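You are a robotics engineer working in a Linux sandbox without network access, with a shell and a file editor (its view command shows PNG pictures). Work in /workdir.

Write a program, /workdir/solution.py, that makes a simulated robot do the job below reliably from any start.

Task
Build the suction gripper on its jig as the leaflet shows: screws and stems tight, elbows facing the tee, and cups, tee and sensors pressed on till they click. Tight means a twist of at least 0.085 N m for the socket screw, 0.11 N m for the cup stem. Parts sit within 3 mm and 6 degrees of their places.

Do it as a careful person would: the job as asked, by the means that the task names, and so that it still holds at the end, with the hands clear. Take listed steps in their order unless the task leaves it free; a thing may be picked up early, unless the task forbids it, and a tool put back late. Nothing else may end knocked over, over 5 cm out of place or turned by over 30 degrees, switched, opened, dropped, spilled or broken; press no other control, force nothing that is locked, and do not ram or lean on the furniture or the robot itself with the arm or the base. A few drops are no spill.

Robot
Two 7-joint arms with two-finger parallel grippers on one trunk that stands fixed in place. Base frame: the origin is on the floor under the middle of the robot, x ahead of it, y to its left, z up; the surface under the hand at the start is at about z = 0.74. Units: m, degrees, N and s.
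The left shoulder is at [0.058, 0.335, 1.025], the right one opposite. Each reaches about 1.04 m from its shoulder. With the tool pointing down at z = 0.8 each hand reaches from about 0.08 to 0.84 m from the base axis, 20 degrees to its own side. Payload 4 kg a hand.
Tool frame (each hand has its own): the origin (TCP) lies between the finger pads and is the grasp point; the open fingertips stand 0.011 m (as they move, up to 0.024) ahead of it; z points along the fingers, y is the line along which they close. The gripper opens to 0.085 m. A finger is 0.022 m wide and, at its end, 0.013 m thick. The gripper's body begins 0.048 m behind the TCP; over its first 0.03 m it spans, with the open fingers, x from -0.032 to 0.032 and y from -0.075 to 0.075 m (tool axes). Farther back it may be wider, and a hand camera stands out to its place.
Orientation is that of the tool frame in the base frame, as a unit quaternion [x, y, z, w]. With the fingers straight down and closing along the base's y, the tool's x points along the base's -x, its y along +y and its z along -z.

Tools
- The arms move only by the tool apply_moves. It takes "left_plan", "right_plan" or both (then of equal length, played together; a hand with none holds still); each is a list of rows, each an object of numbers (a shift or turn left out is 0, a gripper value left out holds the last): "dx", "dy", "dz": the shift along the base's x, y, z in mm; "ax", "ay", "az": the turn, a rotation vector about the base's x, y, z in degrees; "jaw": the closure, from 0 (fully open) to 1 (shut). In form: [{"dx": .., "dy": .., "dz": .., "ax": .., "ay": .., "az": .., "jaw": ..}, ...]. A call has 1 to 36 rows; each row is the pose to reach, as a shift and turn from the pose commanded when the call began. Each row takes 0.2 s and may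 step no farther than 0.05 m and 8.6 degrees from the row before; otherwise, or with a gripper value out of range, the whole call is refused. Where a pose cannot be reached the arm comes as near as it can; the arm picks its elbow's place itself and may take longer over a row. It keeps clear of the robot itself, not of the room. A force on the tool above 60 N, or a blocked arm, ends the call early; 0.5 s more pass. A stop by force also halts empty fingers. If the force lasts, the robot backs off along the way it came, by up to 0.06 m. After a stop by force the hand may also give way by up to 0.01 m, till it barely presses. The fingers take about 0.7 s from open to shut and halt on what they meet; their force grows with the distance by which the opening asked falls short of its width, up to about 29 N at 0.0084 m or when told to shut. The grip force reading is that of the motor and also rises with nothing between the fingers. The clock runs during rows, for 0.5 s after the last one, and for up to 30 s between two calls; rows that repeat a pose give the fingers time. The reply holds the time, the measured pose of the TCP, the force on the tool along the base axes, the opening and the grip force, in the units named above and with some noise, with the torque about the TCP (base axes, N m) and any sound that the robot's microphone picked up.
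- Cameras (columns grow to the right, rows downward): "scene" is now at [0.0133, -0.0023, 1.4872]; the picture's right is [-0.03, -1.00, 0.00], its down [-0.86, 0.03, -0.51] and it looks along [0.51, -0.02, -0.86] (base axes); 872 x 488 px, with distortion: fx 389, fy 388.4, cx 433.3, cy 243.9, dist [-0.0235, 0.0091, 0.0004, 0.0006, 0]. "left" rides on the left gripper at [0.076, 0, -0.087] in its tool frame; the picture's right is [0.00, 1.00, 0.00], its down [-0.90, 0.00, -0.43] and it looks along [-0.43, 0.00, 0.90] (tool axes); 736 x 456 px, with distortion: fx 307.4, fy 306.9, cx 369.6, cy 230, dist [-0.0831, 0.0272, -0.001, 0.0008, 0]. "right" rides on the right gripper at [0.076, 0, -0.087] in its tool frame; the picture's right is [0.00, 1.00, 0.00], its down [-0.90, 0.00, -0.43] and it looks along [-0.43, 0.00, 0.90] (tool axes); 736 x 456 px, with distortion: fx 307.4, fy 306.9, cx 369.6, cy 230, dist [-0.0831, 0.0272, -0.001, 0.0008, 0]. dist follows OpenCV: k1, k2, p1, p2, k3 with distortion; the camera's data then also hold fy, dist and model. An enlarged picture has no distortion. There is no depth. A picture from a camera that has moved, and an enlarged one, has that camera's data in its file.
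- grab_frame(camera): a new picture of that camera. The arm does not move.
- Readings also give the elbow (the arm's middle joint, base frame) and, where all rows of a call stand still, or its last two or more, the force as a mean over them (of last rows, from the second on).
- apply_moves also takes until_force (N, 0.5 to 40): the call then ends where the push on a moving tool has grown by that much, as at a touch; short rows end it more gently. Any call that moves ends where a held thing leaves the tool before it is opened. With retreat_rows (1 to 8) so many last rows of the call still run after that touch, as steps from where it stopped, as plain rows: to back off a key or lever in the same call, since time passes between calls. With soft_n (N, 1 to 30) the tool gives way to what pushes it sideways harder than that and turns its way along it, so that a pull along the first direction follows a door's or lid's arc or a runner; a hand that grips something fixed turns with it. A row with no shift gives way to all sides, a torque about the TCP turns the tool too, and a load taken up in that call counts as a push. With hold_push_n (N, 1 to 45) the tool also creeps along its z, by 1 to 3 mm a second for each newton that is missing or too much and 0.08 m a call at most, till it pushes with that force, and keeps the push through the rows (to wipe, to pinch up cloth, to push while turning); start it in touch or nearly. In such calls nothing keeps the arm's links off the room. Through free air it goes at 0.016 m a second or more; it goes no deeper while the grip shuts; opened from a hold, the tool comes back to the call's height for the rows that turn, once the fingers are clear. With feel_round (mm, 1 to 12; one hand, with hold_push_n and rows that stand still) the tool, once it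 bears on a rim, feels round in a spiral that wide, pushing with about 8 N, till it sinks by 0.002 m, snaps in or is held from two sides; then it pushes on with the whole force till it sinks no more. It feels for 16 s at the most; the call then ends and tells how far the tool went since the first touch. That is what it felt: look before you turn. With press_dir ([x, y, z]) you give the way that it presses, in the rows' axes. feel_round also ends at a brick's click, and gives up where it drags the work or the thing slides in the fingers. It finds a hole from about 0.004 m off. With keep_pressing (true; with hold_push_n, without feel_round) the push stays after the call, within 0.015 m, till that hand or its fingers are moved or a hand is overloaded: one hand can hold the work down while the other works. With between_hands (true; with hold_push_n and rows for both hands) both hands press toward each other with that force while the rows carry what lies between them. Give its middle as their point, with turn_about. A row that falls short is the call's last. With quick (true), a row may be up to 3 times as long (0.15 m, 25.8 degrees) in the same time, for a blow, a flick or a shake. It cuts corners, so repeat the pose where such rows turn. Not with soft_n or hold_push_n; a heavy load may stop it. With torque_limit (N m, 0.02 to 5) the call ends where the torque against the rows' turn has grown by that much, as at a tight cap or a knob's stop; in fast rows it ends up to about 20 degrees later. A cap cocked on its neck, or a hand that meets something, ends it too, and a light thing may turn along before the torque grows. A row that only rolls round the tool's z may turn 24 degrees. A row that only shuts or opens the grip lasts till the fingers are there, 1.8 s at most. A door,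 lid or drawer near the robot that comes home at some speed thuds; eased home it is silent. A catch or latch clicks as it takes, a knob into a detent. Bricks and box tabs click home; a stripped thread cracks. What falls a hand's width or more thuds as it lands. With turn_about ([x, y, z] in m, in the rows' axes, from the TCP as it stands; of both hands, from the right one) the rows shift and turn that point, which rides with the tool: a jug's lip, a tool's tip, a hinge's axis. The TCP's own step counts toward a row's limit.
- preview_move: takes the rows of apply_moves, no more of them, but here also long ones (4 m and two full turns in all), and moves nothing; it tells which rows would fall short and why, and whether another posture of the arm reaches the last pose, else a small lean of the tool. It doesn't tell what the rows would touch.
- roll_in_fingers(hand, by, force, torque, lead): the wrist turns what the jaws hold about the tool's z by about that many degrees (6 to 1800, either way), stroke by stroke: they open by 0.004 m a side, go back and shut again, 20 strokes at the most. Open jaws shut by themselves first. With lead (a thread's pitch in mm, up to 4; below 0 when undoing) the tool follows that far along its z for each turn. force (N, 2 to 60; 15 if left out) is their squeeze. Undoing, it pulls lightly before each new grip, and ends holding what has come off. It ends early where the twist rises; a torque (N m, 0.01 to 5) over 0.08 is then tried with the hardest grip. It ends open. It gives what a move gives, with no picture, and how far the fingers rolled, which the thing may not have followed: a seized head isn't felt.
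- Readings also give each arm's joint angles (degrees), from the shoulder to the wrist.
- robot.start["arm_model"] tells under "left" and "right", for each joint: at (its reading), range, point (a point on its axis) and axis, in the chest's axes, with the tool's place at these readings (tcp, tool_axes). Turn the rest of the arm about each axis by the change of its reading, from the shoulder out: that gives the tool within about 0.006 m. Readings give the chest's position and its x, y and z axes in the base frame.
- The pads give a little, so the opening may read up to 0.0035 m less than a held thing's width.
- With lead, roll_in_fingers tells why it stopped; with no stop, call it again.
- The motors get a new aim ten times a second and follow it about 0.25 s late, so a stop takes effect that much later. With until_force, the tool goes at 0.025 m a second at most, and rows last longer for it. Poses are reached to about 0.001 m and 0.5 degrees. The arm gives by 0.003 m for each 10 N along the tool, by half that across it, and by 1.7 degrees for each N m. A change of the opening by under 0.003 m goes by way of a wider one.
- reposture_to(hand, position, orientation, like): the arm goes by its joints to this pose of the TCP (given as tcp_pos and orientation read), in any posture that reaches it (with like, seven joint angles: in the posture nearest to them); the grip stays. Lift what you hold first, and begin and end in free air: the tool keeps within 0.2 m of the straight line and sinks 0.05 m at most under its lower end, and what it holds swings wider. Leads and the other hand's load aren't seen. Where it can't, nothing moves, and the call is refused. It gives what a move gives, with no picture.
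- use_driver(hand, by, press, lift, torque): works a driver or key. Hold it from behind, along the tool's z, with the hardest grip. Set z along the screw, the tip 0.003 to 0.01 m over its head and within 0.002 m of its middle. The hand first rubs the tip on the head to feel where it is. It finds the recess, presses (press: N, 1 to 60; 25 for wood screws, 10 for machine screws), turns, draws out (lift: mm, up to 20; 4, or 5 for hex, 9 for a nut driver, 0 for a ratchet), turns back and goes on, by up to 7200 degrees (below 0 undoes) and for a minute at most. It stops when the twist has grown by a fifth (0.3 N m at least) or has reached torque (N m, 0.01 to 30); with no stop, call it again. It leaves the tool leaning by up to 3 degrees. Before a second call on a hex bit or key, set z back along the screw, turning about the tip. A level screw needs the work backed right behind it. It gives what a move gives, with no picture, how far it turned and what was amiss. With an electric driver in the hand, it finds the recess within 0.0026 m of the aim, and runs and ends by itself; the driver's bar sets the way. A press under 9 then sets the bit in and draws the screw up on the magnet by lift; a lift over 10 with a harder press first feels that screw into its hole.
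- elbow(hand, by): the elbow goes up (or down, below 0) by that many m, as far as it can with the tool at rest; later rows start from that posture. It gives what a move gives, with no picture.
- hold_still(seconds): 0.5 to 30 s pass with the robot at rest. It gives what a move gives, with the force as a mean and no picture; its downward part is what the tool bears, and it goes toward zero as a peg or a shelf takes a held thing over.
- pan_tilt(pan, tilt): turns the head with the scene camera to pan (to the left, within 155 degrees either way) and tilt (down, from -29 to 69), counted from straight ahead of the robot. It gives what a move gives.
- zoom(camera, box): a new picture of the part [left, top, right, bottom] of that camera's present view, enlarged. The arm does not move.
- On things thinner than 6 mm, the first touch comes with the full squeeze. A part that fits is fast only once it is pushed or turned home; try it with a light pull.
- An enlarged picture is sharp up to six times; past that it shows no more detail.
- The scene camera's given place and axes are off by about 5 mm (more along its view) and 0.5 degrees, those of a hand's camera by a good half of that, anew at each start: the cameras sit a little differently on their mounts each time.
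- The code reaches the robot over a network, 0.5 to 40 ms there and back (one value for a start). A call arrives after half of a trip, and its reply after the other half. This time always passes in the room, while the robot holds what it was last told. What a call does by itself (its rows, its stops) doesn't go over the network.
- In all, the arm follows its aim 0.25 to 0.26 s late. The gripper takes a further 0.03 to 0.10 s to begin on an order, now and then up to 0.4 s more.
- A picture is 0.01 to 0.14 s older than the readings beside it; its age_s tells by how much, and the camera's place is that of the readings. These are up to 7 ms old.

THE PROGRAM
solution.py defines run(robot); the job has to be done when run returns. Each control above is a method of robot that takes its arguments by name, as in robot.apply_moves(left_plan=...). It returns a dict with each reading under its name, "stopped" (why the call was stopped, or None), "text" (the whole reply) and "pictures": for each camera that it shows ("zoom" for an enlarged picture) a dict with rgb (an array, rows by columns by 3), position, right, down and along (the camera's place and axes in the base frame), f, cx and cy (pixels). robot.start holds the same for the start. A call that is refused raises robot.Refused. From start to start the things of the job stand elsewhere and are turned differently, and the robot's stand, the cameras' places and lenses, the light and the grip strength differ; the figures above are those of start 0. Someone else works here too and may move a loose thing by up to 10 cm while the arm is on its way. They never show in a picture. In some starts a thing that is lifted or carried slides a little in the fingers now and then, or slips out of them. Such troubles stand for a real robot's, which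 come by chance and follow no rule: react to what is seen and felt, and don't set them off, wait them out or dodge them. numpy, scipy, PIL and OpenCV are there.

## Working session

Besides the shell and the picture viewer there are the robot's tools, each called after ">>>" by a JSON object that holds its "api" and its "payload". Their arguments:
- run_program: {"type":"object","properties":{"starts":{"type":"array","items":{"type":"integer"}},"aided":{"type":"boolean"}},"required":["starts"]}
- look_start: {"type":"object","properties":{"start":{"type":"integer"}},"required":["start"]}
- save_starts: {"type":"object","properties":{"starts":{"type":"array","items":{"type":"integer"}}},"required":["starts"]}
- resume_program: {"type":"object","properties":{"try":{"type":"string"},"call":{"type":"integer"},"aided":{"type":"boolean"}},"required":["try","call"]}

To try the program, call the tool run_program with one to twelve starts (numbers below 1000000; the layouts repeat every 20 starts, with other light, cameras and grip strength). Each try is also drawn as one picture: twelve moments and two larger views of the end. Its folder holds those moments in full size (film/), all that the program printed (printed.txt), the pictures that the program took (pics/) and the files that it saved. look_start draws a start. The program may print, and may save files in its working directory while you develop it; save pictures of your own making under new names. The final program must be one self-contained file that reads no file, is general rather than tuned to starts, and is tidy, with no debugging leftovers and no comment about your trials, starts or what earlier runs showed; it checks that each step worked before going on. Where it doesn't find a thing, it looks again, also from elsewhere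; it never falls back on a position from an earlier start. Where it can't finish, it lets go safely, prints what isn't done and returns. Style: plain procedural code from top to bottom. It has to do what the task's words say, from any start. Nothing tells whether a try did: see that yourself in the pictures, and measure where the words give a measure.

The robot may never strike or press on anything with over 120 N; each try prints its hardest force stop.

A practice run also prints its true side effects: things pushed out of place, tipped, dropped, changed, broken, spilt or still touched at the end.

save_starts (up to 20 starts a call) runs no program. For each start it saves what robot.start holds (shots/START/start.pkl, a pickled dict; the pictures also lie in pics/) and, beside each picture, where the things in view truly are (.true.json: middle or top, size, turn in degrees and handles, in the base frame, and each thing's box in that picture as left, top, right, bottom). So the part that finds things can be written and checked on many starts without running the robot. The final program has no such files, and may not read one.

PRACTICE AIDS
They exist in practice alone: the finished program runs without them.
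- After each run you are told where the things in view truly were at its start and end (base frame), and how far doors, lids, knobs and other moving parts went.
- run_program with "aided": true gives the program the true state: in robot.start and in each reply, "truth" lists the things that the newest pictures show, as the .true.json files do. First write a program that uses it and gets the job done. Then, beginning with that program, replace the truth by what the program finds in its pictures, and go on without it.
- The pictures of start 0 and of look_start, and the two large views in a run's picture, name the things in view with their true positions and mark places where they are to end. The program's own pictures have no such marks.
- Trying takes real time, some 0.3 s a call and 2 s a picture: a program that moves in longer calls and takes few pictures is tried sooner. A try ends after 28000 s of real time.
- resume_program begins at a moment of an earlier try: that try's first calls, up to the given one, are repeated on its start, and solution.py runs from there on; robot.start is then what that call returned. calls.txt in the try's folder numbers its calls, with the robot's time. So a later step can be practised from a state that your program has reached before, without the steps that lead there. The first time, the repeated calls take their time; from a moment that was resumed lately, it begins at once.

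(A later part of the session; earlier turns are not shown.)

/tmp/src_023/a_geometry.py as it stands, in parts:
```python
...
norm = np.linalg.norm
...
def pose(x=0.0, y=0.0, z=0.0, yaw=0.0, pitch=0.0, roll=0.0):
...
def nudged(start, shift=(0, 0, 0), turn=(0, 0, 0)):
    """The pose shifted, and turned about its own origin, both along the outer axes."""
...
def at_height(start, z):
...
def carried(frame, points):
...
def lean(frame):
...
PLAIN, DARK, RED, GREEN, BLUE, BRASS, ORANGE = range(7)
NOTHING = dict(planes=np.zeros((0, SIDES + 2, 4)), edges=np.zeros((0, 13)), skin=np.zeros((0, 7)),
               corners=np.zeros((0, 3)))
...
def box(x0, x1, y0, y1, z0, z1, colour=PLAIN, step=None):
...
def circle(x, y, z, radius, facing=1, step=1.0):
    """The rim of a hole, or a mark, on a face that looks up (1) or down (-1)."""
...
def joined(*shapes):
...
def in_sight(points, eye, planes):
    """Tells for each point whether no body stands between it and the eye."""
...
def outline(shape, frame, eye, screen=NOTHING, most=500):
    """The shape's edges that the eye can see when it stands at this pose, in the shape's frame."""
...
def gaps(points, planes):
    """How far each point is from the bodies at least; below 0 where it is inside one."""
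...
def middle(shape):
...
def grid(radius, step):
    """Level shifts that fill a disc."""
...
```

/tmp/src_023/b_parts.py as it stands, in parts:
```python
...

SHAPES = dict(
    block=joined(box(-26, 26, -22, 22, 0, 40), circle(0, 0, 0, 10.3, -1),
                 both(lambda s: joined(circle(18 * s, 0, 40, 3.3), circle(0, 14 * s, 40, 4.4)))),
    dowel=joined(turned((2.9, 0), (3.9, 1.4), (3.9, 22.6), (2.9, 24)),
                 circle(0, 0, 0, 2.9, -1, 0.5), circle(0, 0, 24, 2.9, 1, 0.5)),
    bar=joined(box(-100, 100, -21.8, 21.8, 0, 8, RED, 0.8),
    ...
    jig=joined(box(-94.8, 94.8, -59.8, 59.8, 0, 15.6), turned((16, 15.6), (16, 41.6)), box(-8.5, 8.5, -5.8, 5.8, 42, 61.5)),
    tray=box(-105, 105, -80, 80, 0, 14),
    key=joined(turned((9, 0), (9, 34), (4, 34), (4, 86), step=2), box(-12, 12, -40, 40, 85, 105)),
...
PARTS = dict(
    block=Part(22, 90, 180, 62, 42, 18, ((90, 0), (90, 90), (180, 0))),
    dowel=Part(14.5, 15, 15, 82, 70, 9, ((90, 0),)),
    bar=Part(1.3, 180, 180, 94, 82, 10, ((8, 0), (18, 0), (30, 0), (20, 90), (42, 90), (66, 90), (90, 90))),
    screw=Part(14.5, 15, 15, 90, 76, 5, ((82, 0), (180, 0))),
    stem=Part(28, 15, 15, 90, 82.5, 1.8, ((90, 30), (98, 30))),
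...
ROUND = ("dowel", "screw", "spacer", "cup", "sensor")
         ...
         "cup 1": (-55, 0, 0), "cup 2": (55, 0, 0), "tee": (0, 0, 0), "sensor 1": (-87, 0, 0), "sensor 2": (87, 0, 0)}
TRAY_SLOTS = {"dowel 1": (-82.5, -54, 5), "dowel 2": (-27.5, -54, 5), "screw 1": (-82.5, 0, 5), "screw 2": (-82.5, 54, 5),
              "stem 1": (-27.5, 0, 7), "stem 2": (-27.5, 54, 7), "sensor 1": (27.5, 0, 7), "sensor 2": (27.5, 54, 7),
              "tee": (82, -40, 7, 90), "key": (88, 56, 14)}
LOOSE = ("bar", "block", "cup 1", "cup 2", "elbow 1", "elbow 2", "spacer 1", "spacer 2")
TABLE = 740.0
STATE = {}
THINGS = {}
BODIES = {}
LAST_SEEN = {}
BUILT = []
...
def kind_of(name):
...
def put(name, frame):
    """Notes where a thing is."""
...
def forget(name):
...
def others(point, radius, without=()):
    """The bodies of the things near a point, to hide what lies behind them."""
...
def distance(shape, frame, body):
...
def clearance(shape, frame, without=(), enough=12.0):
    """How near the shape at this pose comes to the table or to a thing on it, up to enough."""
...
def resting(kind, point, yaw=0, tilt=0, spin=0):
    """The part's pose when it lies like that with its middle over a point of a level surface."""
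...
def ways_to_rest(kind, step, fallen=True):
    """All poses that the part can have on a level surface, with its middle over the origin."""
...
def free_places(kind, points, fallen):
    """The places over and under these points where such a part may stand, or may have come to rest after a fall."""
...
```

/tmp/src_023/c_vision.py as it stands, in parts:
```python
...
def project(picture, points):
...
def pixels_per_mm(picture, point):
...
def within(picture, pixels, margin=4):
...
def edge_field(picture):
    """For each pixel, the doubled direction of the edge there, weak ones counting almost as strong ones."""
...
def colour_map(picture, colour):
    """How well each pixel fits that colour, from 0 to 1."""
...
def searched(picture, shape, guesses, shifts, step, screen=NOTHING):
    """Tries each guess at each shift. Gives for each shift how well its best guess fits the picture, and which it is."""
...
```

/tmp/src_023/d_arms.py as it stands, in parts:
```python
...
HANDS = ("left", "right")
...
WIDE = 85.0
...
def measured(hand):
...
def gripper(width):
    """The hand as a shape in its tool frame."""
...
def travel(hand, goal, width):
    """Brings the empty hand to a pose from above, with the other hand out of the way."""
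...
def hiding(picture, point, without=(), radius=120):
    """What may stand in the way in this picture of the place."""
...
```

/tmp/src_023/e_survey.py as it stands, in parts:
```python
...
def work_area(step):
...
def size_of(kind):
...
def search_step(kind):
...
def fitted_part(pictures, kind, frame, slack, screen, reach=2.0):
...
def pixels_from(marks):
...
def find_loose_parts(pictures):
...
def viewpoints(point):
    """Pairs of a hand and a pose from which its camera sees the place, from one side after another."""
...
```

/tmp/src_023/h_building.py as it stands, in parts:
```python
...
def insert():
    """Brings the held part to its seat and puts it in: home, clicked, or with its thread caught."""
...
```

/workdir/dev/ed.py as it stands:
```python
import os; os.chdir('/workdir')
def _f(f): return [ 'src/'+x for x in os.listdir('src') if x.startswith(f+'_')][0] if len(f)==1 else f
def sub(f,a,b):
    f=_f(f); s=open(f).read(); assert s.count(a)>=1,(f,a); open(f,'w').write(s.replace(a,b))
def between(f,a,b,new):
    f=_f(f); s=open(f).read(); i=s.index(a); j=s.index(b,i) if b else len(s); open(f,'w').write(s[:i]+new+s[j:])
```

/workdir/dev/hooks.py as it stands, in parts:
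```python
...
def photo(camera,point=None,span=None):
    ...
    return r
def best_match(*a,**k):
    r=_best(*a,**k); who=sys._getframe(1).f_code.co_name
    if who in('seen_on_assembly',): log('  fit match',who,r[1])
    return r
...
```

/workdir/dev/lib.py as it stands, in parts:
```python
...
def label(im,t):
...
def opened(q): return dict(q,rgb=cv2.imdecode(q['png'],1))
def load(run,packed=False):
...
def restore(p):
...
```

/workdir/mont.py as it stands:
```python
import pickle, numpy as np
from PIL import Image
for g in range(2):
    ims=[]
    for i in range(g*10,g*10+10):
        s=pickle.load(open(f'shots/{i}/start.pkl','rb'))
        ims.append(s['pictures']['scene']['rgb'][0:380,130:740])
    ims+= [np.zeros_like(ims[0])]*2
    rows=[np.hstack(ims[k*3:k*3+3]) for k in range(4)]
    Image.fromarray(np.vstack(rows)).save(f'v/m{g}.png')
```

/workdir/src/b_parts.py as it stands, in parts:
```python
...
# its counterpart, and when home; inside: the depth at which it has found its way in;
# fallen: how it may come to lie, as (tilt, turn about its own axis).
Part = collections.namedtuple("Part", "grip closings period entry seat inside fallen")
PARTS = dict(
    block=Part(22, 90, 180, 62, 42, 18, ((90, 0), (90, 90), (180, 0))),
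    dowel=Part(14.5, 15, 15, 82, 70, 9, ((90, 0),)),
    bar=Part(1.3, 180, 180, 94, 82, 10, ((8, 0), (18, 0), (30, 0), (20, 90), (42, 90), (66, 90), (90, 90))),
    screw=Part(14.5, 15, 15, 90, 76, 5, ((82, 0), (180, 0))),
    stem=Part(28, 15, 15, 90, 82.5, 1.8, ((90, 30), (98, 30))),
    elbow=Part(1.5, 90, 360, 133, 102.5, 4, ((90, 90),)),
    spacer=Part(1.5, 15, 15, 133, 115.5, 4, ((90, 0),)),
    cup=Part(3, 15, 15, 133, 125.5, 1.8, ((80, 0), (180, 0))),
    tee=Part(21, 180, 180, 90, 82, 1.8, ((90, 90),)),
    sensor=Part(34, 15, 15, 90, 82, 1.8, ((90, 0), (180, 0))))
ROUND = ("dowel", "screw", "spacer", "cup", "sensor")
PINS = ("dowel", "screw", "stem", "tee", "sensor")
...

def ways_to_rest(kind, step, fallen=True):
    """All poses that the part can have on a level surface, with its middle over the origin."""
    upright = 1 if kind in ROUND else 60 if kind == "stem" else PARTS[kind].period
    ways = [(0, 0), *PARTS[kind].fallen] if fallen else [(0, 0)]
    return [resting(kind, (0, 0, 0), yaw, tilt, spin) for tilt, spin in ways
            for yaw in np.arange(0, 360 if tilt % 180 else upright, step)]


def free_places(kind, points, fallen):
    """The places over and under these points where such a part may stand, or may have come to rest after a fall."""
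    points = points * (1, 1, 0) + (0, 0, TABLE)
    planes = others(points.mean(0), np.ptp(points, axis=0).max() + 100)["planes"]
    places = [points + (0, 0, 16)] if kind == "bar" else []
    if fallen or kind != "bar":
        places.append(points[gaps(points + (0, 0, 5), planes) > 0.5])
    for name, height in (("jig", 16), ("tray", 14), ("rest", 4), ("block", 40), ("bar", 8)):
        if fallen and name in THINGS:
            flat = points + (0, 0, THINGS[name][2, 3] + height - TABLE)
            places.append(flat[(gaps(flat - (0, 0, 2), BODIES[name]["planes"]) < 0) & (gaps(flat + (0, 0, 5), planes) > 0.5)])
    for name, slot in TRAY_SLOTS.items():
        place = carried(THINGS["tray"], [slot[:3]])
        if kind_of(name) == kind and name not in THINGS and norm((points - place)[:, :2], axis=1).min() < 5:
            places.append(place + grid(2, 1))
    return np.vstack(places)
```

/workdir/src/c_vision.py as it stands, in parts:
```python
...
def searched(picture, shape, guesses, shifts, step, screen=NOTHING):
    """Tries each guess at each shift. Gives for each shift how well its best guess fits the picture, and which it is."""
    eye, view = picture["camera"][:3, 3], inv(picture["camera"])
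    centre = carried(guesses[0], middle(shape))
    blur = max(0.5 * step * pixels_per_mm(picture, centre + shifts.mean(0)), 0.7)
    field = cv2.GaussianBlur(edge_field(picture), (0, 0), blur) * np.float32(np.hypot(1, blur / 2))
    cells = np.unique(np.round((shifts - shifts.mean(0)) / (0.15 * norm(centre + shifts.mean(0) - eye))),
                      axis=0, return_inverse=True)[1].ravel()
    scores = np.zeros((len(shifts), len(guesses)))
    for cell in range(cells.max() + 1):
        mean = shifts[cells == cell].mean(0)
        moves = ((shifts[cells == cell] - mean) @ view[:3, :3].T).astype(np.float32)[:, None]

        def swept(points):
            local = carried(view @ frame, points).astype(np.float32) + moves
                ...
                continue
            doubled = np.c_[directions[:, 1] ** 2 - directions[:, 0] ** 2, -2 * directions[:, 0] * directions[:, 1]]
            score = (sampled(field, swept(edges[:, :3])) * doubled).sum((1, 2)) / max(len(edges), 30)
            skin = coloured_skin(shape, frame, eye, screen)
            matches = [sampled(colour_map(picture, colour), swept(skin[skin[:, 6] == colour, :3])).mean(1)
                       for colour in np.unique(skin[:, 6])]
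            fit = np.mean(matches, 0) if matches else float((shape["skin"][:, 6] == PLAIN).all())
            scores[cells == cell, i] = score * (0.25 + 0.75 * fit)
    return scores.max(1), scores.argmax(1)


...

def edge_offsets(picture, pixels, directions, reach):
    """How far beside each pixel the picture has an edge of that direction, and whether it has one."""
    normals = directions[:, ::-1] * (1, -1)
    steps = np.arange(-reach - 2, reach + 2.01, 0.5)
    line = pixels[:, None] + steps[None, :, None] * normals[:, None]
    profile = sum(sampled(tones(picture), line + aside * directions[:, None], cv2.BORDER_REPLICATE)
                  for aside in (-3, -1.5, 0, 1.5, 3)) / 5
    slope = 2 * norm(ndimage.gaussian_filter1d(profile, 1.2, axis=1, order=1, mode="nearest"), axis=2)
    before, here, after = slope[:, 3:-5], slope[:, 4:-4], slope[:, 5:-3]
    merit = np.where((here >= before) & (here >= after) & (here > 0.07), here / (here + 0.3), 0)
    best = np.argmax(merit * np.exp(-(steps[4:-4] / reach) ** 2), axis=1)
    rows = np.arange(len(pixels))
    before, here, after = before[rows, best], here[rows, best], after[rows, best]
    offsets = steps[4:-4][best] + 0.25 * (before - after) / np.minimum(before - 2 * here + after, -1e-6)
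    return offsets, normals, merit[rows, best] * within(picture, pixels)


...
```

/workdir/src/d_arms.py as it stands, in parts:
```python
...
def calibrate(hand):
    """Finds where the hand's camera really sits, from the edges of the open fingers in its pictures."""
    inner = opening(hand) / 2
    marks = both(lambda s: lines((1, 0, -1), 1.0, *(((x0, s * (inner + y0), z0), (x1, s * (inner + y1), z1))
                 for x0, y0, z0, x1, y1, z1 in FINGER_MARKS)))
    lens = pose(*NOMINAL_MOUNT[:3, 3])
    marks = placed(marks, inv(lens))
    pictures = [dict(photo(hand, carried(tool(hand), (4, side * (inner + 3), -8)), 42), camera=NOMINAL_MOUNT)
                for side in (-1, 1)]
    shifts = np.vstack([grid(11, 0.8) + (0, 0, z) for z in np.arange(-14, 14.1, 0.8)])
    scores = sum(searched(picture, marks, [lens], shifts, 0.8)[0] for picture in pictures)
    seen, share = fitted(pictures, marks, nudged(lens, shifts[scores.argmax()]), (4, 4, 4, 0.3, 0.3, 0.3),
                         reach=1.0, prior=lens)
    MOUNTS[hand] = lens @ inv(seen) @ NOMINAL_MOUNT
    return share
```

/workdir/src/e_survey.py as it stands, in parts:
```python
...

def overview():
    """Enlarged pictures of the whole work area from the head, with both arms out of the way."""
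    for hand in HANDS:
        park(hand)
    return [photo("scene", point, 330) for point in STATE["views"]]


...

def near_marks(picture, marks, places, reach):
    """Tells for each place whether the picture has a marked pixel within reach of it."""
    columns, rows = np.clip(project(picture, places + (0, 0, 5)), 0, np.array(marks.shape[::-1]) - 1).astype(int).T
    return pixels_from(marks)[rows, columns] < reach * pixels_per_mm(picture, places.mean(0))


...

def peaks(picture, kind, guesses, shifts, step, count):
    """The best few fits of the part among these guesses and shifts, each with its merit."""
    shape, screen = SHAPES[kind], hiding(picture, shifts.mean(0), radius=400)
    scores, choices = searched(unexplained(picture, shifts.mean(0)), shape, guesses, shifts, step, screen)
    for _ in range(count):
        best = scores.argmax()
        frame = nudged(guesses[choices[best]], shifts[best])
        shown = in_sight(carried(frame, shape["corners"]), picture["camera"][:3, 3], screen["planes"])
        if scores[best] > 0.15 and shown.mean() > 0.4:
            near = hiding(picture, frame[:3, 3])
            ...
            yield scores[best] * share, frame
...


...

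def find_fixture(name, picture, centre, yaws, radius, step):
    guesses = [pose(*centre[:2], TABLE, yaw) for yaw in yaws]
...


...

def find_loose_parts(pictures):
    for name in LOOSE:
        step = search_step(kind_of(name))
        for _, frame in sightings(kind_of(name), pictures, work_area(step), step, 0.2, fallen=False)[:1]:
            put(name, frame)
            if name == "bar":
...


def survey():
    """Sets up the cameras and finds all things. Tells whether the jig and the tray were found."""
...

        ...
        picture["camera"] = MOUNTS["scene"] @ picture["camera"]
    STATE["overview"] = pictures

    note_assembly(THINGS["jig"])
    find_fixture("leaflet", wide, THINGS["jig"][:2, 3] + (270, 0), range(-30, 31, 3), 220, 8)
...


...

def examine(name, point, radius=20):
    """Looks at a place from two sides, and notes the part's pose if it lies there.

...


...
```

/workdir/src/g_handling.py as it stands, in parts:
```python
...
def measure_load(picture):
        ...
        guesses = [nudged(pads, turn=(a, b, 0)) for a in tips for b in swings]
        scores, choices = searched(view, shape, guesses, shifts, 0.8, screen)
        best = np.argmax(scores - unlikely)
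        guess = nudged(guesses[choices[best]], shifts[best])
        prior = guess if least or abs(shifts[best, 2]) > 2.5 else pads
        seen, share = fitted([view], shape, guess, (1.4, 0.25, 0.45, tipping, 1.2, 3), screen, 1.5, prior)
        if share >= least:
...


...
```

View /workdir/v.png

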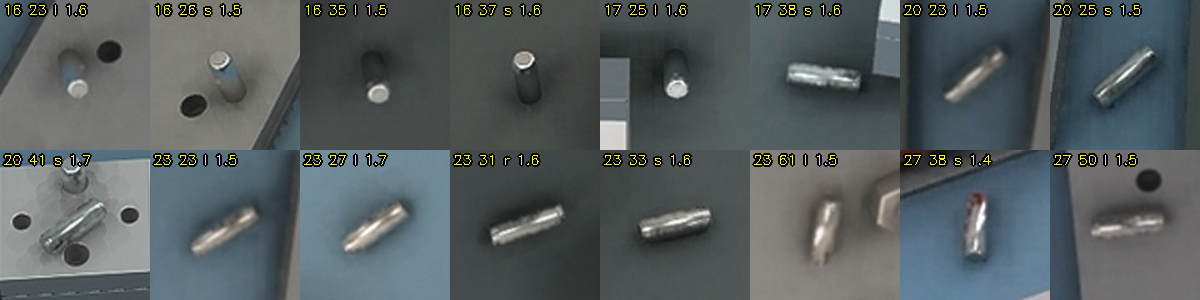

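```bash
cd /workdir && cat > /tmp/e4.py <<'EOF'
exec(open('/workdir/dev/ed.py').read())
sub('b','''    tray=box(-105, 105, -80, 80, 0, 14),''','''    tray=joined(box(-105, 105, -80, 80, 0, 14),
                *(circle(x, y, 14, 4.3, 1, 2) for x, y, *_ in TRAY_SLOTS.values() if (x, y) != (88, 56))),''')
s=open('src/b_parts.py').read()
i=s.index('TRAY_SLOTS = {'); j=s.index('LOOSE = ')
slots=s[i:j]; s=s[:i]+s[j:]
s=s.replace('SHAPES = dict(',slots+'\nSHAPES = dict(',1).replace(' if (x, y) != (88, 56))',')')
open('src/b_parts.py','w').write(s)
sub('e','def peaks(picture','''def known_marks(picture):
    """The pixels that known things take up: the edges of the big flat ones, and all of the others and of the hands."""
    eye, marks = picture["camera"][:3, 3], np.zeros(picture["rgb"].shape[:2], np.uint8)
    screen = joined(*BODIES.values())
    for name, body in BODIES.items():
        if name in ("jig", "tray", "rest", "block", "bar"):
            pixels = project(picture, outline(body, np.eye(4), eye, screen, 1500)[:, :3])
            marks[tuple(pixels[within(picture, pixels, 0)].astype(int).T[::-1])] = 1
        else:
            cv2.fillConvexPoly(marks, cv2.convexHull(project(picture, body["corners"]).astype(np.int32)), 1)
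    for hand in HANDS:
        points = carried(measured(hand), gripper(WIDE)["corners"])
        for corners in points.reshape(-1, 8, 3)[:8 if hand == picture["source"] else None]:
            cv2.fillConvexPoly(marks, cv2.convexHull(project(picture, corners).astype(np.int32)), 1)
    return marks > 0


def novelty(picture, kind, free, scale):
    """For each pixel, how much there is round it of the part's colours and of edges that do not all run one way."""
    sigma = scale * size_of(kind) / 4
    field = edge_field(picture)
    field = field * (np.clip((norm(field, axis=2) - 0.45) / 0.3, 0, 1) * free)[..., None]
    result = cv2.GaussianBlur(norm(field, axis=2), (0, 0), sigma) - norm(cv2.GaussianBlur(field, (0, 0), sigma), axis=2)
    for colour in set(SHAPES[kind]["skin"][:, 6]) - {PLAIN}:
        result *= 0.3 + np.minimum(10 * cv2.GaussianBlur(colour_map(picture, colour) * free, (0, 0), sigma), 1)
    return result


def spots(kind, pictures, points, before=None):
    """The places near these points where the pictures show something unknown like that part, the likeliest first."""
    places = free_places(kind, points, True) + (0, 0, 6)
    planes = joined(*BODIES.values())["planes"]
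    scores = np.zeros(len(places))
    for i, picture in enumerate(pictures):
        scale = pixels_per_mm(picture, points.mean(0))
        free = pixels_from(known_marks(picture)) > 3 * scale
        merit = novelty(picture, kind, free, scale) - (novelty(before[i], kind, free, scale) if before else 0)
        scores = np.maximum(scores, ndimage.map_coordinates(merit, project(picture, places).T[::-1], order=1))
    while scores.max() > 0.002:
        best = places[scores.argmax()]
        if in_sight(best[None] + (0, 0, 4), pictures[0]["camera"][:3, 3], planes)[0]:
            yield scores.max(), best
            scores[norm(places - best, axis=1) < 15 + size_of(kind) / 2] = 0
        else:
            scores[norm(places - best, axis=1) < 6] = 0


def peaks(picture''')
EOF
python3 /tmp/e4.py; cat > dev/t17.py <<'EOF'
import sys; sys.path.insert(0,'/workdir/dev')
from lib import *
EX,DET=pickle.load(open('/tmp/ds.pkl','rb')); seen=set(); R=collections.defaultdict(list); t0=time.time()
for k,d in enumerate(DET):
    kind=kind_of(d['name']); pos=[np.array(t['centre'])*1000 for t in d['truths']]; head=len(d['pics'])==3
    key=(d['run'],d['name'],tuple(pos[0]//8),head)
    if key in seen or (d['run']=='023_start24' and d['pics'][0]['n']>66) or (sys.argv[1:] and kind not in sys.argv[1:]): continue
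    ps=[opened(p) for p in d['pics']]; restore(ps[0])
    if not head and min(norm((q-ps[0]['point'])[:2]) for q in pos)>135: continue
    seen.add(key)
    S=list(itertools.islice(spots(kind,ps,work_area(3) if head else ps[0]['point']+grid(140,3),[opened(p) for p in d['before']] if head else None),8))
    hit=[(i,s,min(norm((q-x)[:2]) for q in pos)) for i,(s,x) in enumerate(S) if min(norm((q-x)[:2]) for q in pos)<12+size_of(kind)/4]
    false=[s for s,x in S if min(norm((q-x)[:2]) for q in pos)>25+size_of(kind)]
    R[kind,head].append('%s%d/%d'%('#%d:'%k+('MISS ' if not hit else 'r%d '%hit[0][0]) if not hit or hit[0][0] else '',1000*hit[0][1] if hit else 0,1000*false[0] if false else 0)+('(%d)'%hit[0][2] if hit and hit[0][2]>12 else ''))
for k in sorted(R): print(k,' '.join(R[k]))
print(time.time()-t0)
EOF
python3 dev/t17.py
```

```text
('bar', False) 50/0(47) 65/0(35) 54/0(42) 36/0(47) 40/0(55) 51/0(40) 52/0(54) 51/0(58) 59/0 64/0(30) 81/0(45) 49/0(59) #305:r1 37/0(43)
('bar', True) #1:r3 4/0(29) #112:MISS 0/0 #175:MISS 0/0 #274:r1 57/0(41) #303:MISS 0/0
('block', False) 138/30(21) 141/35 144/21 138/65 139/22(12) 148/18(18) 156/16(16) 149/13 136/18(20) 112/11(21)
('block', True) #78:r2 20/0(17) 101/0
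('cup', False) 404/6 447/9 216/63 413/47 229/45 182/7 272/151
('cup', True) 424/9 385/8 347/5 #208:MISS 0/9
('dowel', False) 155/25 187/20 276/60 133/33 146/40 227/60 137/27(12) 158/57 136/30(12)
('dowel', True) #90:r1 145/379 #92:r1 208/385 173/10 164/10(14) 117/9(12) 153/9(12) 338/9(14)
('elbow', False) 282/5 444/5 326/59 533/16 158/146 146/36 328/14 240/9 378/11(14) 259/3 254/9 301/11 307/66 188/5(14) 302/7(13)
('elbow', True) #68:MISS 0/4 489/0(13) #195:r2 10/112(18) 421/15(13) 9/2(14) 268/2(15)
('screw', False) 178/9 323/137 308/15 280/35 298/20 304/17 354/49 396/51 341/39 328/15 328/43 402/39
('screw', True) #34:MISS 0/9 396/7 399/7 392/7 392/7 392/7 400/35 479/13 #98:r1 466/507
('sensor', False) 87/3(20) 126/6(21) 25/5(22) 251/2(22) #200:r3 15/2(16) 67/5(22) 105/10(22) 240/10(18)
('sensor', True) 29/6(17) 147/8(24) 11/3(20) 120/4(23) 156/4(18) 186/5(17) 186/6(20)
('spacer', False) 588/5 637/10 #84:MISS 0/33 506/34 #153:MISS 0/23 639/60 296/249 613/38 613/17 646/88 455/40 626/22 576/36
('spacer', True) #72:r4 4/43(14) #85:MISS 0/54 #154:r3 16/25 #155:MISS 0/31 #158:r1 124/188
('stem', False) 147/5 123/8 139/9(13) 106/8 138/14(19) 82/9 132/101 280/60(14) 91/12 169/73 79/12 118/49(17)
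('stem', True) 111/9(14) 74/9 118/4(21) 182/12 346/11 68/12(24)
112.56251072883606
```

```bash
cd /workdir && sed -i "s/,\[opened(p) for p in d\['before'\]\] if head else None)/)/; s/if key in seen or/if key in seen or (not head and 'H' in os.environ) or/; s/^import sys;/import os,sys;/" dev/t17.py && H=1 python3 dev/t17.py; python3 - <<'EOF'
import sys; sys.path.insert(0,'/workdir/dev')
from lib import *
EX,DET=pickle.load(open('/tmp/ds.pkl','rb')); ims=[]
for k in (208,68,195,34,84,153,72,200):
    d=DET[k]; pos=np.array(d['truths'][0]['centre'])*1000
    p=opened(min(d['pics'],key=lambda p:abs(project(p,pos)/p['size']-.5).max())); restore(p); c=project(p,pos); sc=pixels_per_mm(p,pos); z=200/(120*sc)
    im=p['rgb'].copy(); m=pixels_from(known_marks(p))<=3*sc; im[m]=im[m]*0.6+np.array([90,0,90])
    ims.append(label(cv2.warpAffine(im,np.array([[z,0,100-c[0]*z],[0,z,100-c[1]*z]]),(200,200)),'#%d %s %s'%(k,d['run'][-2:],d['name'])))
cv2.imwrite('v.png',np.vstack([np.hstack(ims[i:i+4]) for i in range(0,len(ims),4)])[...,::-1])
EOF
```

```text
('bar', True) #1:MISS 0/11 #112:MISS 0/6 #175:MISS 0/6 #274:r1 71/7(41) #303:r1 57/10(60)
('block', True) #78:r1 100/59(28) #300:r1 102/106(12)
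('cup', True) 449/40 462/52 484/95 146/44
('dowel', True) #90:r4 154/583 #92:r3 208/591 #105:r2 174/223 164/157(14) #170:r1 143/153(14) #223:r2 153/165(12) #301:r1 338/363(14)
('elbow', True) 164/122 514/57(13) 221/112(15) 421/47(13) 295/116 268/117(15)
('screw', True) #34:r1 292/592 396/248 399/247 392/246 392/242 392/245 400/222 480/261 #98:r2 466/823
('sensor', True) 32/28(20) 148/28(24) #136:r4 12/29(20) 120/25(23) 156/24(18) 186/24(17) 186/24(20)
('spacer', True) 598/51 #85:MISS 0/59 607/55 #155:MISS 0/54 #158:r1 124/188
('stem', True) 143/97(14) 106/96 #148:r1 149/182(22) #186:r1 182/211 346/209 126/81(21)
59.274653911590576
```

View /workdir/v.png

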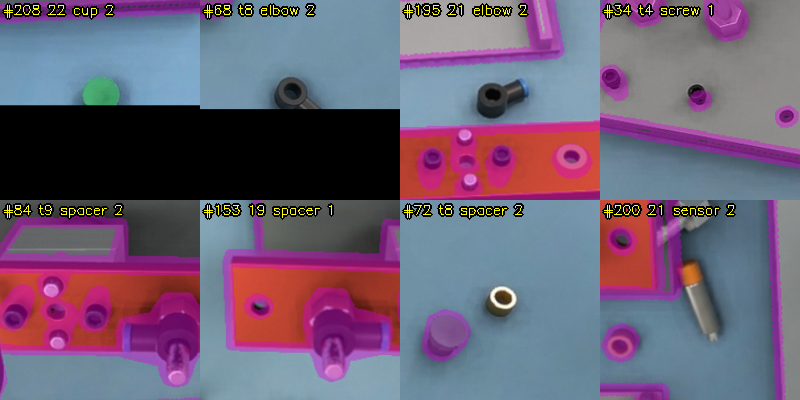

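```bash
cd /workdir && cat > /tmp/e5.py <<'EOF'
exec(open('/workdir/dev/ed.py').read())
sub('c','''"""Tries each guess at each shift. Gives for each shift how well its best guess fits the picture, and which it is."""''','''"""How well the shape fits the picture at each shift (rows) of each guess (columns)."""''')
sub('c','    return scores.max(1), scores.argmax(1)\n','    return scores\n')
between('c','def best_match','def edge_offsets','''def best_of(scores, guesses, shifts):
    shift, guess = np.unravel_index(scores.argmax(), scores.shape)
    return nudged(guesses[guess], shifts[shift]), scores.max()


def best_match(picture, shape, guesses, shifts, step, screen=NOTHING):
    return best_of(searched(picture, shape, guesses, shifts, step, screen), guesses, shifts)


''')
sub('c','(0.15 * norm(centre','(0.25 * norm(centre')
sub('d','''searched(picture, marks, [lens], shifts, 0.8)[0] for''','''searched(picture, marks, [lens], shifts, 0.8) for''')
sub('g','''        scores, choices = searched(view, shape, guesses, shifts, 0.8, screen)
        best = np.argmax(scores - unlikely)
        guess = nudged(guesses[choices[best]], shifts[best])
        prior = guess if least or abs(shifts[best, 2]) > 2.5 else pads
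''','''        guess, _ = best_of(searched(view, shape, guesses, shifts, 0.8, screen) - unlikely[:, None], guesses, shifts)
        prior = guess if least or abs(guess[2, 3] - pads[2, 3]) > 2.5 else pads
''')
between('b','def ways_to_rest','def free_places','''def ways_to_rest(kind, attitudes, step):
    """The part's poses on a level surface in these attitudes, turned every way, with its middle over the origin."""
    upright = 1 if kind in ROUND else 60 if kind == "stem" else PARTS[kind].period
    return [resting(kind, (0, 0, 0), yaw, tilt, spin) for tilt, spin in attitudes
            for yaw in np.arange(0, 360 if tilt % 180 else upright, step)]


''')
sub('b','''# fallen: how it may come to lie, as (tilt, turn about its own axis).
Part = collections.namedtuple("Part", "grip closings period entry seat inside fallen")''','''# fallen, propped: how it may come to lie, flat or against something, as (tilt, turn about its own axis).
Part = collections.namedtuple("Part", "grip closings period entry seat inside fallen propped")


def tilts(angles, spins=(0,)):
    return list(itertools.product(angles, spins))


ASLANT = (15, 30, 45, 60, 75, 105, 120, 135, 150, 165)''')
between('b','PARTS = dict(','ROUND = ','''PARTS = dict(
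    block=Part(22, 90, 180, 62, 42, 18, [(90, 0), (90, 90), (180, 0)], tilts((20, 45, 70, 110, 135, 160), (0, 90))),
    dowel=Part(14.5, 15, 15, 82, 70, 9, [(90, 0)], tilts(ASLANT[:5])),
    bar=Part(1.3, 180, 180, 94, 82, 10, [(7, 0)], tilts((14, 21, 28, 35)) + tilts((15, 30, 50, 70, 90), [90])),
    screw=Part(14.5, 15, 15, 90, 76, 5, [(82, 0), (180, 0)], tilts(ASLANT)),
    stem=Part(28, 15, 15, 90, 82.5, 1.8, [(90, 30), (98, 30)], tilts(ASLANT, [30])),
    elbow=Part(1.5, 90, 360, 133, 102.5, 4, [(90, 90)], tilts((30, 60), (0, 90, 180)) + tilts([90], (45, 70, 135))),
    spacer=Part(1.5, 15, 15, 133, 115.5, 4, [(90, 0)], tilts((22, 45, 68))),
    cup=Part(3, 15, 15, 133, 125.5, 1.8, [(80, 0), (180, 0)], tilts((25, 50, 105, 130, 155))),
    tee=Part(21, 180, 180, 90, 82, 1.8, [(90, 90), (180, 0)], tilts((45, 70, 90, 110, 140), (50, 70, 90, 110, 130))),
    sensor=Part(34, 15, 15, 90, 82, 1.8, [(90, 0), (180, 0)], tilts(ASLANT)))
''')
between('b','def free_places',None,'''def free_places(kind, points):
    """The places over and under these points where such a part may have come to rest."""
    points = points * (1, 1, 0) + (0, 0, TABLE)
    planes = others(points.mean(0), np.ptp(points, axis=0).max() + 100)["planes"]
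    places = [points[gaps(points + (0, 0, 5), planes) > 0.5]] + [points + (0, 0, 16)] * (kind == "bar")
    for name, height in (("jig", 16), ("tray", 14), ("rest", 4), ("block", 40), ("bar", 8)):
        if name in THINGS:
            flat = points + (0, 0, THINGS[name][2, 3] + height - TABLE)
            borne = gaps(flat - (0, 0, 2), BODIES[name]["planes"]) < 0
            places.append(flat[borne & (gaps(flat + (0, 0, 5), planes) > 0.5)])
    for name, slot in TRAY_SLOTS.items():
        place = carried(THINGS["tray"], [slot[:3]])
        if kind_of(name) == kind and name not in THINGS and norm((points - place)[:, :2], axis=1).min() < 5:
            places.append(place + grid(2, 1))
    return np.vstack(places)
''')
between('e','def near_marks','def find_fixture','''def known_marks(picture):
    """The pixels that known things take up: the edges of the big flat ones, and all of the others and of the hands."""
    eye, marks = picture["camera"][:3, 3], np.zeros(picture["rgb"].shape[:2], np.uint8)
    screen, wholes = joined(*BODIES.values()), []
    for name, body in BODIES.items():
        if name in ("jig", "tray", "rest", "block", "bar"):
            pixels = project(picture, outline(body, np.eye(4), eye, screen, 1500)[:, :3])
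            marks[tuple(pixels[within(picture, pixels, 0)].astype(int).T[::-1])] = 1
        else:
            wholes.append(body["corners"])
    for hand in HANDS:
        pieces = carried(measured(hand), gripper(WIDE)["corners"]).reshape(-1, 8, 3)
        wholes += list(pieces[:8] if hand == picture["source"] else pieces)
    for corners in wholes:
        cv2.fillConvexPoly(marks, cv2.convexHull(project(picture, corners).astype(np.int32)), 1)
    return marks > 0


def unexplained(picture, point):
    """The picture with its edge field blanked at the things that are known, and a map of what is left."""
    free = pixels_from(known_marks(picture)) > 2.5 * pixels_per_mm(picture, point)
    return dict(picture, field=edge_field(picture) * free[..., None], free=free)


def colours_of(kind):
    return set(SHAPES[kind]["skin"][:, 6]) - {PLAIN}


def novelty(picture, kind, point):
    """For each pixel, how much there is round it of the part's colours and of edges that do not all run one way."""
    blur = functools.partial(cv2.GaussianBlur, ksize=(0, 0), sigmaX=pixels_per_mm(picture, point) * size_of(kind) / 4)
    field = picture["field"] * np.clip((norm(picture["field"], axis=2, keepdims=True) - 0.45) / 0.3, 0, 1)
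    result = blur(norm(field, axis=2)) - norm(blur(field), axis=2) + 0.2 * (kind == "bar")
    for colour in colours_of(kind):
        share = blur(colour_map(picture, colour) * picture["free"])
        result *= 3 * share if kind == "bar" else 0.3 + np.minimum(10 * share, 1)
    return result


def spots(kind, pictures, points, least, before=None):
    """The places near these points where the pictures show something unknown like that part, the likeliest first."""
    places, centre = free_places(kind, points) + (0, 0, 6), points.mean(0)
    planes, scores = joined(*BODIES.values())["planes"], np.zeros(len(places))
    for i, picture in enumerate(pictures):
        merit = novelty(unexplained(picture, centre), kind, centre) - (novelty(before[i], kind, centre) if before else 0)
        scores = np.maximum(scores, ndimage.map_coordinates(merit, project(picture, places).T[::-1], order=1))
    found = []
    while scores.max() > least and len(found) < 6:
        best = places[scores.argmax()]
        shown = in_sight(best[None] + (0, 0, 4), pictures[0]["camera"][:3, 3], planes)[0]
        scores[norm(places - best, axis=1) < (15 + size_of(kind) / 2 if shown else 6)] = 0
        found += [best] * int(shown)
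    return found


''')
between('e','def find_loose_parts','def survey','''def find_loose_part(name, pictures):
    """Looks for a part that stands upright on the mat, or for the bar on its rest, and notes the likeliest one."""
    kind, found = kind_of(name), [(0.2, None)]
    shape, step = SHAPES[kind], search_step(kind)
    guesses = ways_to_rest(kind, [(0, 0)], np.degrees(2.6 * step / size_of(kind)))
    places = free_places(kind, work_area(step))
    places = places[places[:, 2] == TABLE + 16 * (kind == "bar")]
    outward = [abs(project(picture, places) / picture["rgb"].shape[1::-1] - 0.5).max(1) for picture in pictures]
    for i, picture in enumerate(pictures):
        shifts = places[(np.argmin(outward, axis=0) == i) & (outward[i] < 0.5)]
        centre, screen = shifts.mean(0), hiding(picture, shifts.mean(0), radius=400)
        for colour in sorted(colours_of(kind))[:1]:
            apart = pixels_from(colour_map(picture, colour) > 0.3) / pixels_per_mm(picture, centre)
            shifts = shifts[ndimage.map_coordinates(apart, project(picture, shifts + (0, 0, 5)).T[::-1], order=0) < 12]
        if len(shifts):
            scores = searched(unexplained(picture, centre), shape, guesses, shifts, step, screen)
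            for frame, score in peaks(scores, guesses, shifts, 8 * step, 10):
                shown = in_sight(carried(frame, shape["corners"]), picture["camera"][:3, 3], screen["planes"])
                if score > 0.15 and shown.mean() > 0.4:
                    frame, share = fitted_part([picture], kind, frame, (6, 6, 0, 0, 0, 8), screen, 1.5 * step)
                    found.append((score * share, frame))
    frame = max(found, key=lambda pair: pair[0])[1]
    if frame is not None:
        put(name, frame)
        if name == "bar":
            put("rest", at_height(frame, TABLE))


''')
sub('e','''    STATE["overview"] = pictures

''','''
''')
sub('e','''    find_loose_parts(pictures)
''','''    for name in LOOSE:
        find_loose_part(name, pictures)
    STATE["overview"] = [unexplained(picture, STATE["views"][1]) for picture in pictures]
''')
sub('c','def best_match(','''def peaks(scores, guesses, shifts, apart, count):
    """The best few poses with their scores, no two of them on one level nearer to each other than apart."""
    for _ in range(count):
        yield best_of(scores, guesses, shifts)
        offsets = shifts - shifts[scores.max(1).argmax()]
        scores[(norm(offsets, axis=1) < apart) & (abs(offsets[:, 2]) < 3)] = 0


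def best_match(''')
between('e','def examine(name',None,'''def agreement(pictures, kind, frame, share, screen):
    """How well the pictures bear out the part at this pose, from 0 to 2."""
    corners = carried(frame, SHAPES[kind]["corners"])
    weights = [(in_sight(corners, picture["camera"][:3, 3], screen["planes"])
                & within(picture, project(picture, corners))).mean() + 0.01 for picture in pictures]
    scores = [best_match(picture, SHAPES[kind], [frame], grid(1.5, 0.75), 1, screen)[1] for picture in pictures]
    score = np.average(scores, weights=weights)
    return (score + min(share, 2 * score)) * min(max(weights) / 0.6, 1)


def recognised(kind, pictures, point, radius, movable):
    """The part's likeliest pose near the point, flat or else propped against something, and how well it fits."""
    step, screen, part = search_step(kind) * 0.8, others(point, 150, movable), PARTS[kind]
    shifts, found = free_places(kind, point + grid(radius, step)), [(0.0, None)]
    for attitudes, turn, handicap in (([(0, 0), *part.fallen], 2.6, 0), (part.propped, 4, 0.1)):
        if len(shifts) == 0 or max(fit for fit, _ in found) > SURE:
            break
        guesses = ways_to_rest(kind, attitudes, min(np.degrees(turn * step / size_of(kind)), 20))
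        scores = sum(searched(picture, SHAPES[kind], guesses, shifts, step, screen) for picture in pictures)
        for guess, _ in peaks(scores, guesses, shifts, 3 * step, 6):
            level = fitted_part(pictures, kind, guess, (4, 4, 0, 0, 0, 8), screen, 1.5 * step)
            free = fitted_part(pictures, kind, guess, (4, 4, 3, 10, 10, 10), screen, 2 * step)
            for (frame, share), more in ((level, 0), (free, 0.1 - handicap)):
                if clearance(SHAPES[kind], frame, ["tray", *movable]) > -2.5:
                    found.append((agreement(pictures, kind, frame, share, screen) - handicap - more, frame))
    return max(found, key=lambda pair: pair[0])


def examine(name, point):
    """Looks at a place from two sides. Gives how well the part fits there, and its pose."""
    kind, pictures = kind_of(name), []
    radius = 18 + size_of(kind) / 5
    for hand, goal in itertools.islice(viewpoints(point), 2):
        travel(hand, goal, WIDE)
        pictures.append(photo(hand, point, size_of(kind) + 2 * radius + 10))
    movable = [other for other in LOOSE if other not in BUILT and size_of(kind) > 75]
    return recognised(kind, pictures, point, radius, movable) if pictures else (0.0, None)


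def spots_from_hand(kind, point, sides, least):
    for hand, goal in itertools.islice(viewpoints(np.array([*point[:2], TABLE + 150])), *sides):
        travel(hand, goal, WIDE)
        point = np.array([*point[:2], TABLE + 20])
        yield from spots(kind, [photo(hand, point, 300)], point + grid(150, 3), least)


def rounds_of_leads(kind, last):
    """Places at which a part that has gone may be, in rounds: near where it was last, from the head, and all over."""
    yield spots_from_hand(kind, last, [1], 0.05)
    pictures = overview()
    yield spots(kind, pictures, work_area(3), 0.02, STATE["overview"])
    yield spots_from_hand(kind, THINGS["jig"][:3, 3], [3], 0.04)
    yield spots(kind, pictures, work_area(3), 0.02)
    yield spots_from_hand(kind, last, [1, 4], 0.015)
    for point in sorted(work_area(200) + (90, 60, 0), key=lambda point: norm(point - last)):
        yield spots_from_hand(kind, point, [1], 0.04)


def search(name):
    """Looks for a part that is not where it was, and notes its pose. Tells whether it was found.

    A loose part that was thought to be in the same place must have been pushed off, and is forgotten.
    """
    kind, tried, best = kind_of(name), [], (0.0, None)
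    for count, leads in enumerate(rounds_of_leads(kind, LAST_SEEN.get(name, THINGS["jig"][:3, 3]))):
        for point in leads:
            if all(norm(point - other) > 12 for other in tried):
                tried.append(point)
                best = max(best, examine(name, point), key=lambda pair: pair[0])
            if best[0] > LIKELY:
                break
        if best[0] > (LIKELY if count < 4 else POSSIBLE):
            put(name, best[1])
            for other in [other for other in LOOSE if other in THINGS and other not in (name, *BUILT)]:
                if distance(SHAPES[kind], THINGS[name], BODIES[other]) < -2.5:
                    forget(other)
            return True
    return False
''')
sub('e','def overview():','''# How well a part has to fit its pictures, from 0 to 2.
POSSIBLE, LIKELY, SURE = 0.8, 1.05, 1.3


def overview():''')
EOF
python3 /tmp/e5.py; cat > dev/t18.py <<'EOF'
# recognised() on the examine dataset: t18.py part nparts kinds...
import os,sys; sys.path.insert(0,'/workdir/dev')
from lib import *
EX,DET=pickle.load(open('/tmp/ds.pkl','rb')); seen=set(); R=collections.defaultdict(list); TT=collections.Counter(); n=0
for k,d in enumerate(EX):
    kind=kind_of(d['name']); t=d['truth']; pos=np.array(t['centre'])*1000 if t else d['point']
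    key=(d['run'],kind,tuple(pos//10),t and t['tilt']//10)
    if key in seen or (d['run']=='023_start24' and d['pics'][0]['n']>66): continue
    seen.add(key); n+=1
    if n%int(sys.argv[2])!=int(sys.argv[1]) or (sys.argv[3:] and kind not in sys.argv[3:] and str(k) not in sys.argv[3:]): continue
    ps=[opened(p) for p in d['pics']]; restore(ps[0]); t0=time.time()
    fit,fr=recognised(kind,ps,d['point'],18+size_of(kind)/5,[o for o in LOOSE if o not in BUILT and size_of(kind)>75]); TT[kind]+=time.time()-t0
    if t is None or fr is None: R[kind].append('%s#%d:%d'%('neg' if t is None else 'NONE',k,100*fit)); continue
    e=norm(carried(fr,middle(SHAPES[kind]))-pos); tl=lean(fr); dt=min(abs(tl-t['tilt']),abs(180-tl-t['tilt']) if kind in('dowel','spacer','elbow') else 99)
    R[kind].append('%d'%(100*fit)+('[#%d e%.0f t%.0f/%d]'%(k,e,tl,t['tilt']) if e>2.6 or dt>5 else '^' if 10<t['tilt']%90<76 else ''))
for k in sorted(R): print(k,'%.0fs each'%(TT[k]/len(R[k])),' '.join(R[k]))
EOF
(timeout 560 python3 dev/t18.py 0 2 dowel screw stem sensor tee > /tmp/o0.txt 2>&1 &); timeout 560 python3 dev/t18.py 1 2 dowel screw stem sensor tee; sleep 15; cat /tmp/o0.txt
```

```text
dowel 1s each neg#59:64 neg#62:69 neg#64:83 neg#66:60 117 113 144 neg#134:68 139 neg#182:60 neg#184:138 103[#189 e3 t90/90] 102 148 130
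screw 2s each 172 127 123 133 99 138 147 142
sensor 11s each 138 135 81[#108 e36 t29/63] 29[#163 e30 t90/90] 73[#176 e7 t107/90] 123^ 124
stem 10s each 116 109 112 neg#151:40 neg#153:55 125 104 112 104[#216 e2 t90/98]
tee 29s each neg#222:95
dowel 2s each 136 neg#63:64 72[#65 e41 t61/0] 127 150 117 neg#135:156 130 neg#183:78 71[#185 e46 t90/90] 123[#190 e3 t79/90] neg#232:91 110
screw 2s each 127 127 131 137 143 129 160
sensor 8s each 128 128 124 101[#162 e3 t85/90] 104 95 93[#223 e3 t61/71] 117
stem 10s each 113[#74 e3 t0/0] 111 115 110[#152 e3 t49/54] neg#154:56 119 145 76[#215 e3 t98/99]
tee 27s each neg#20:102
```

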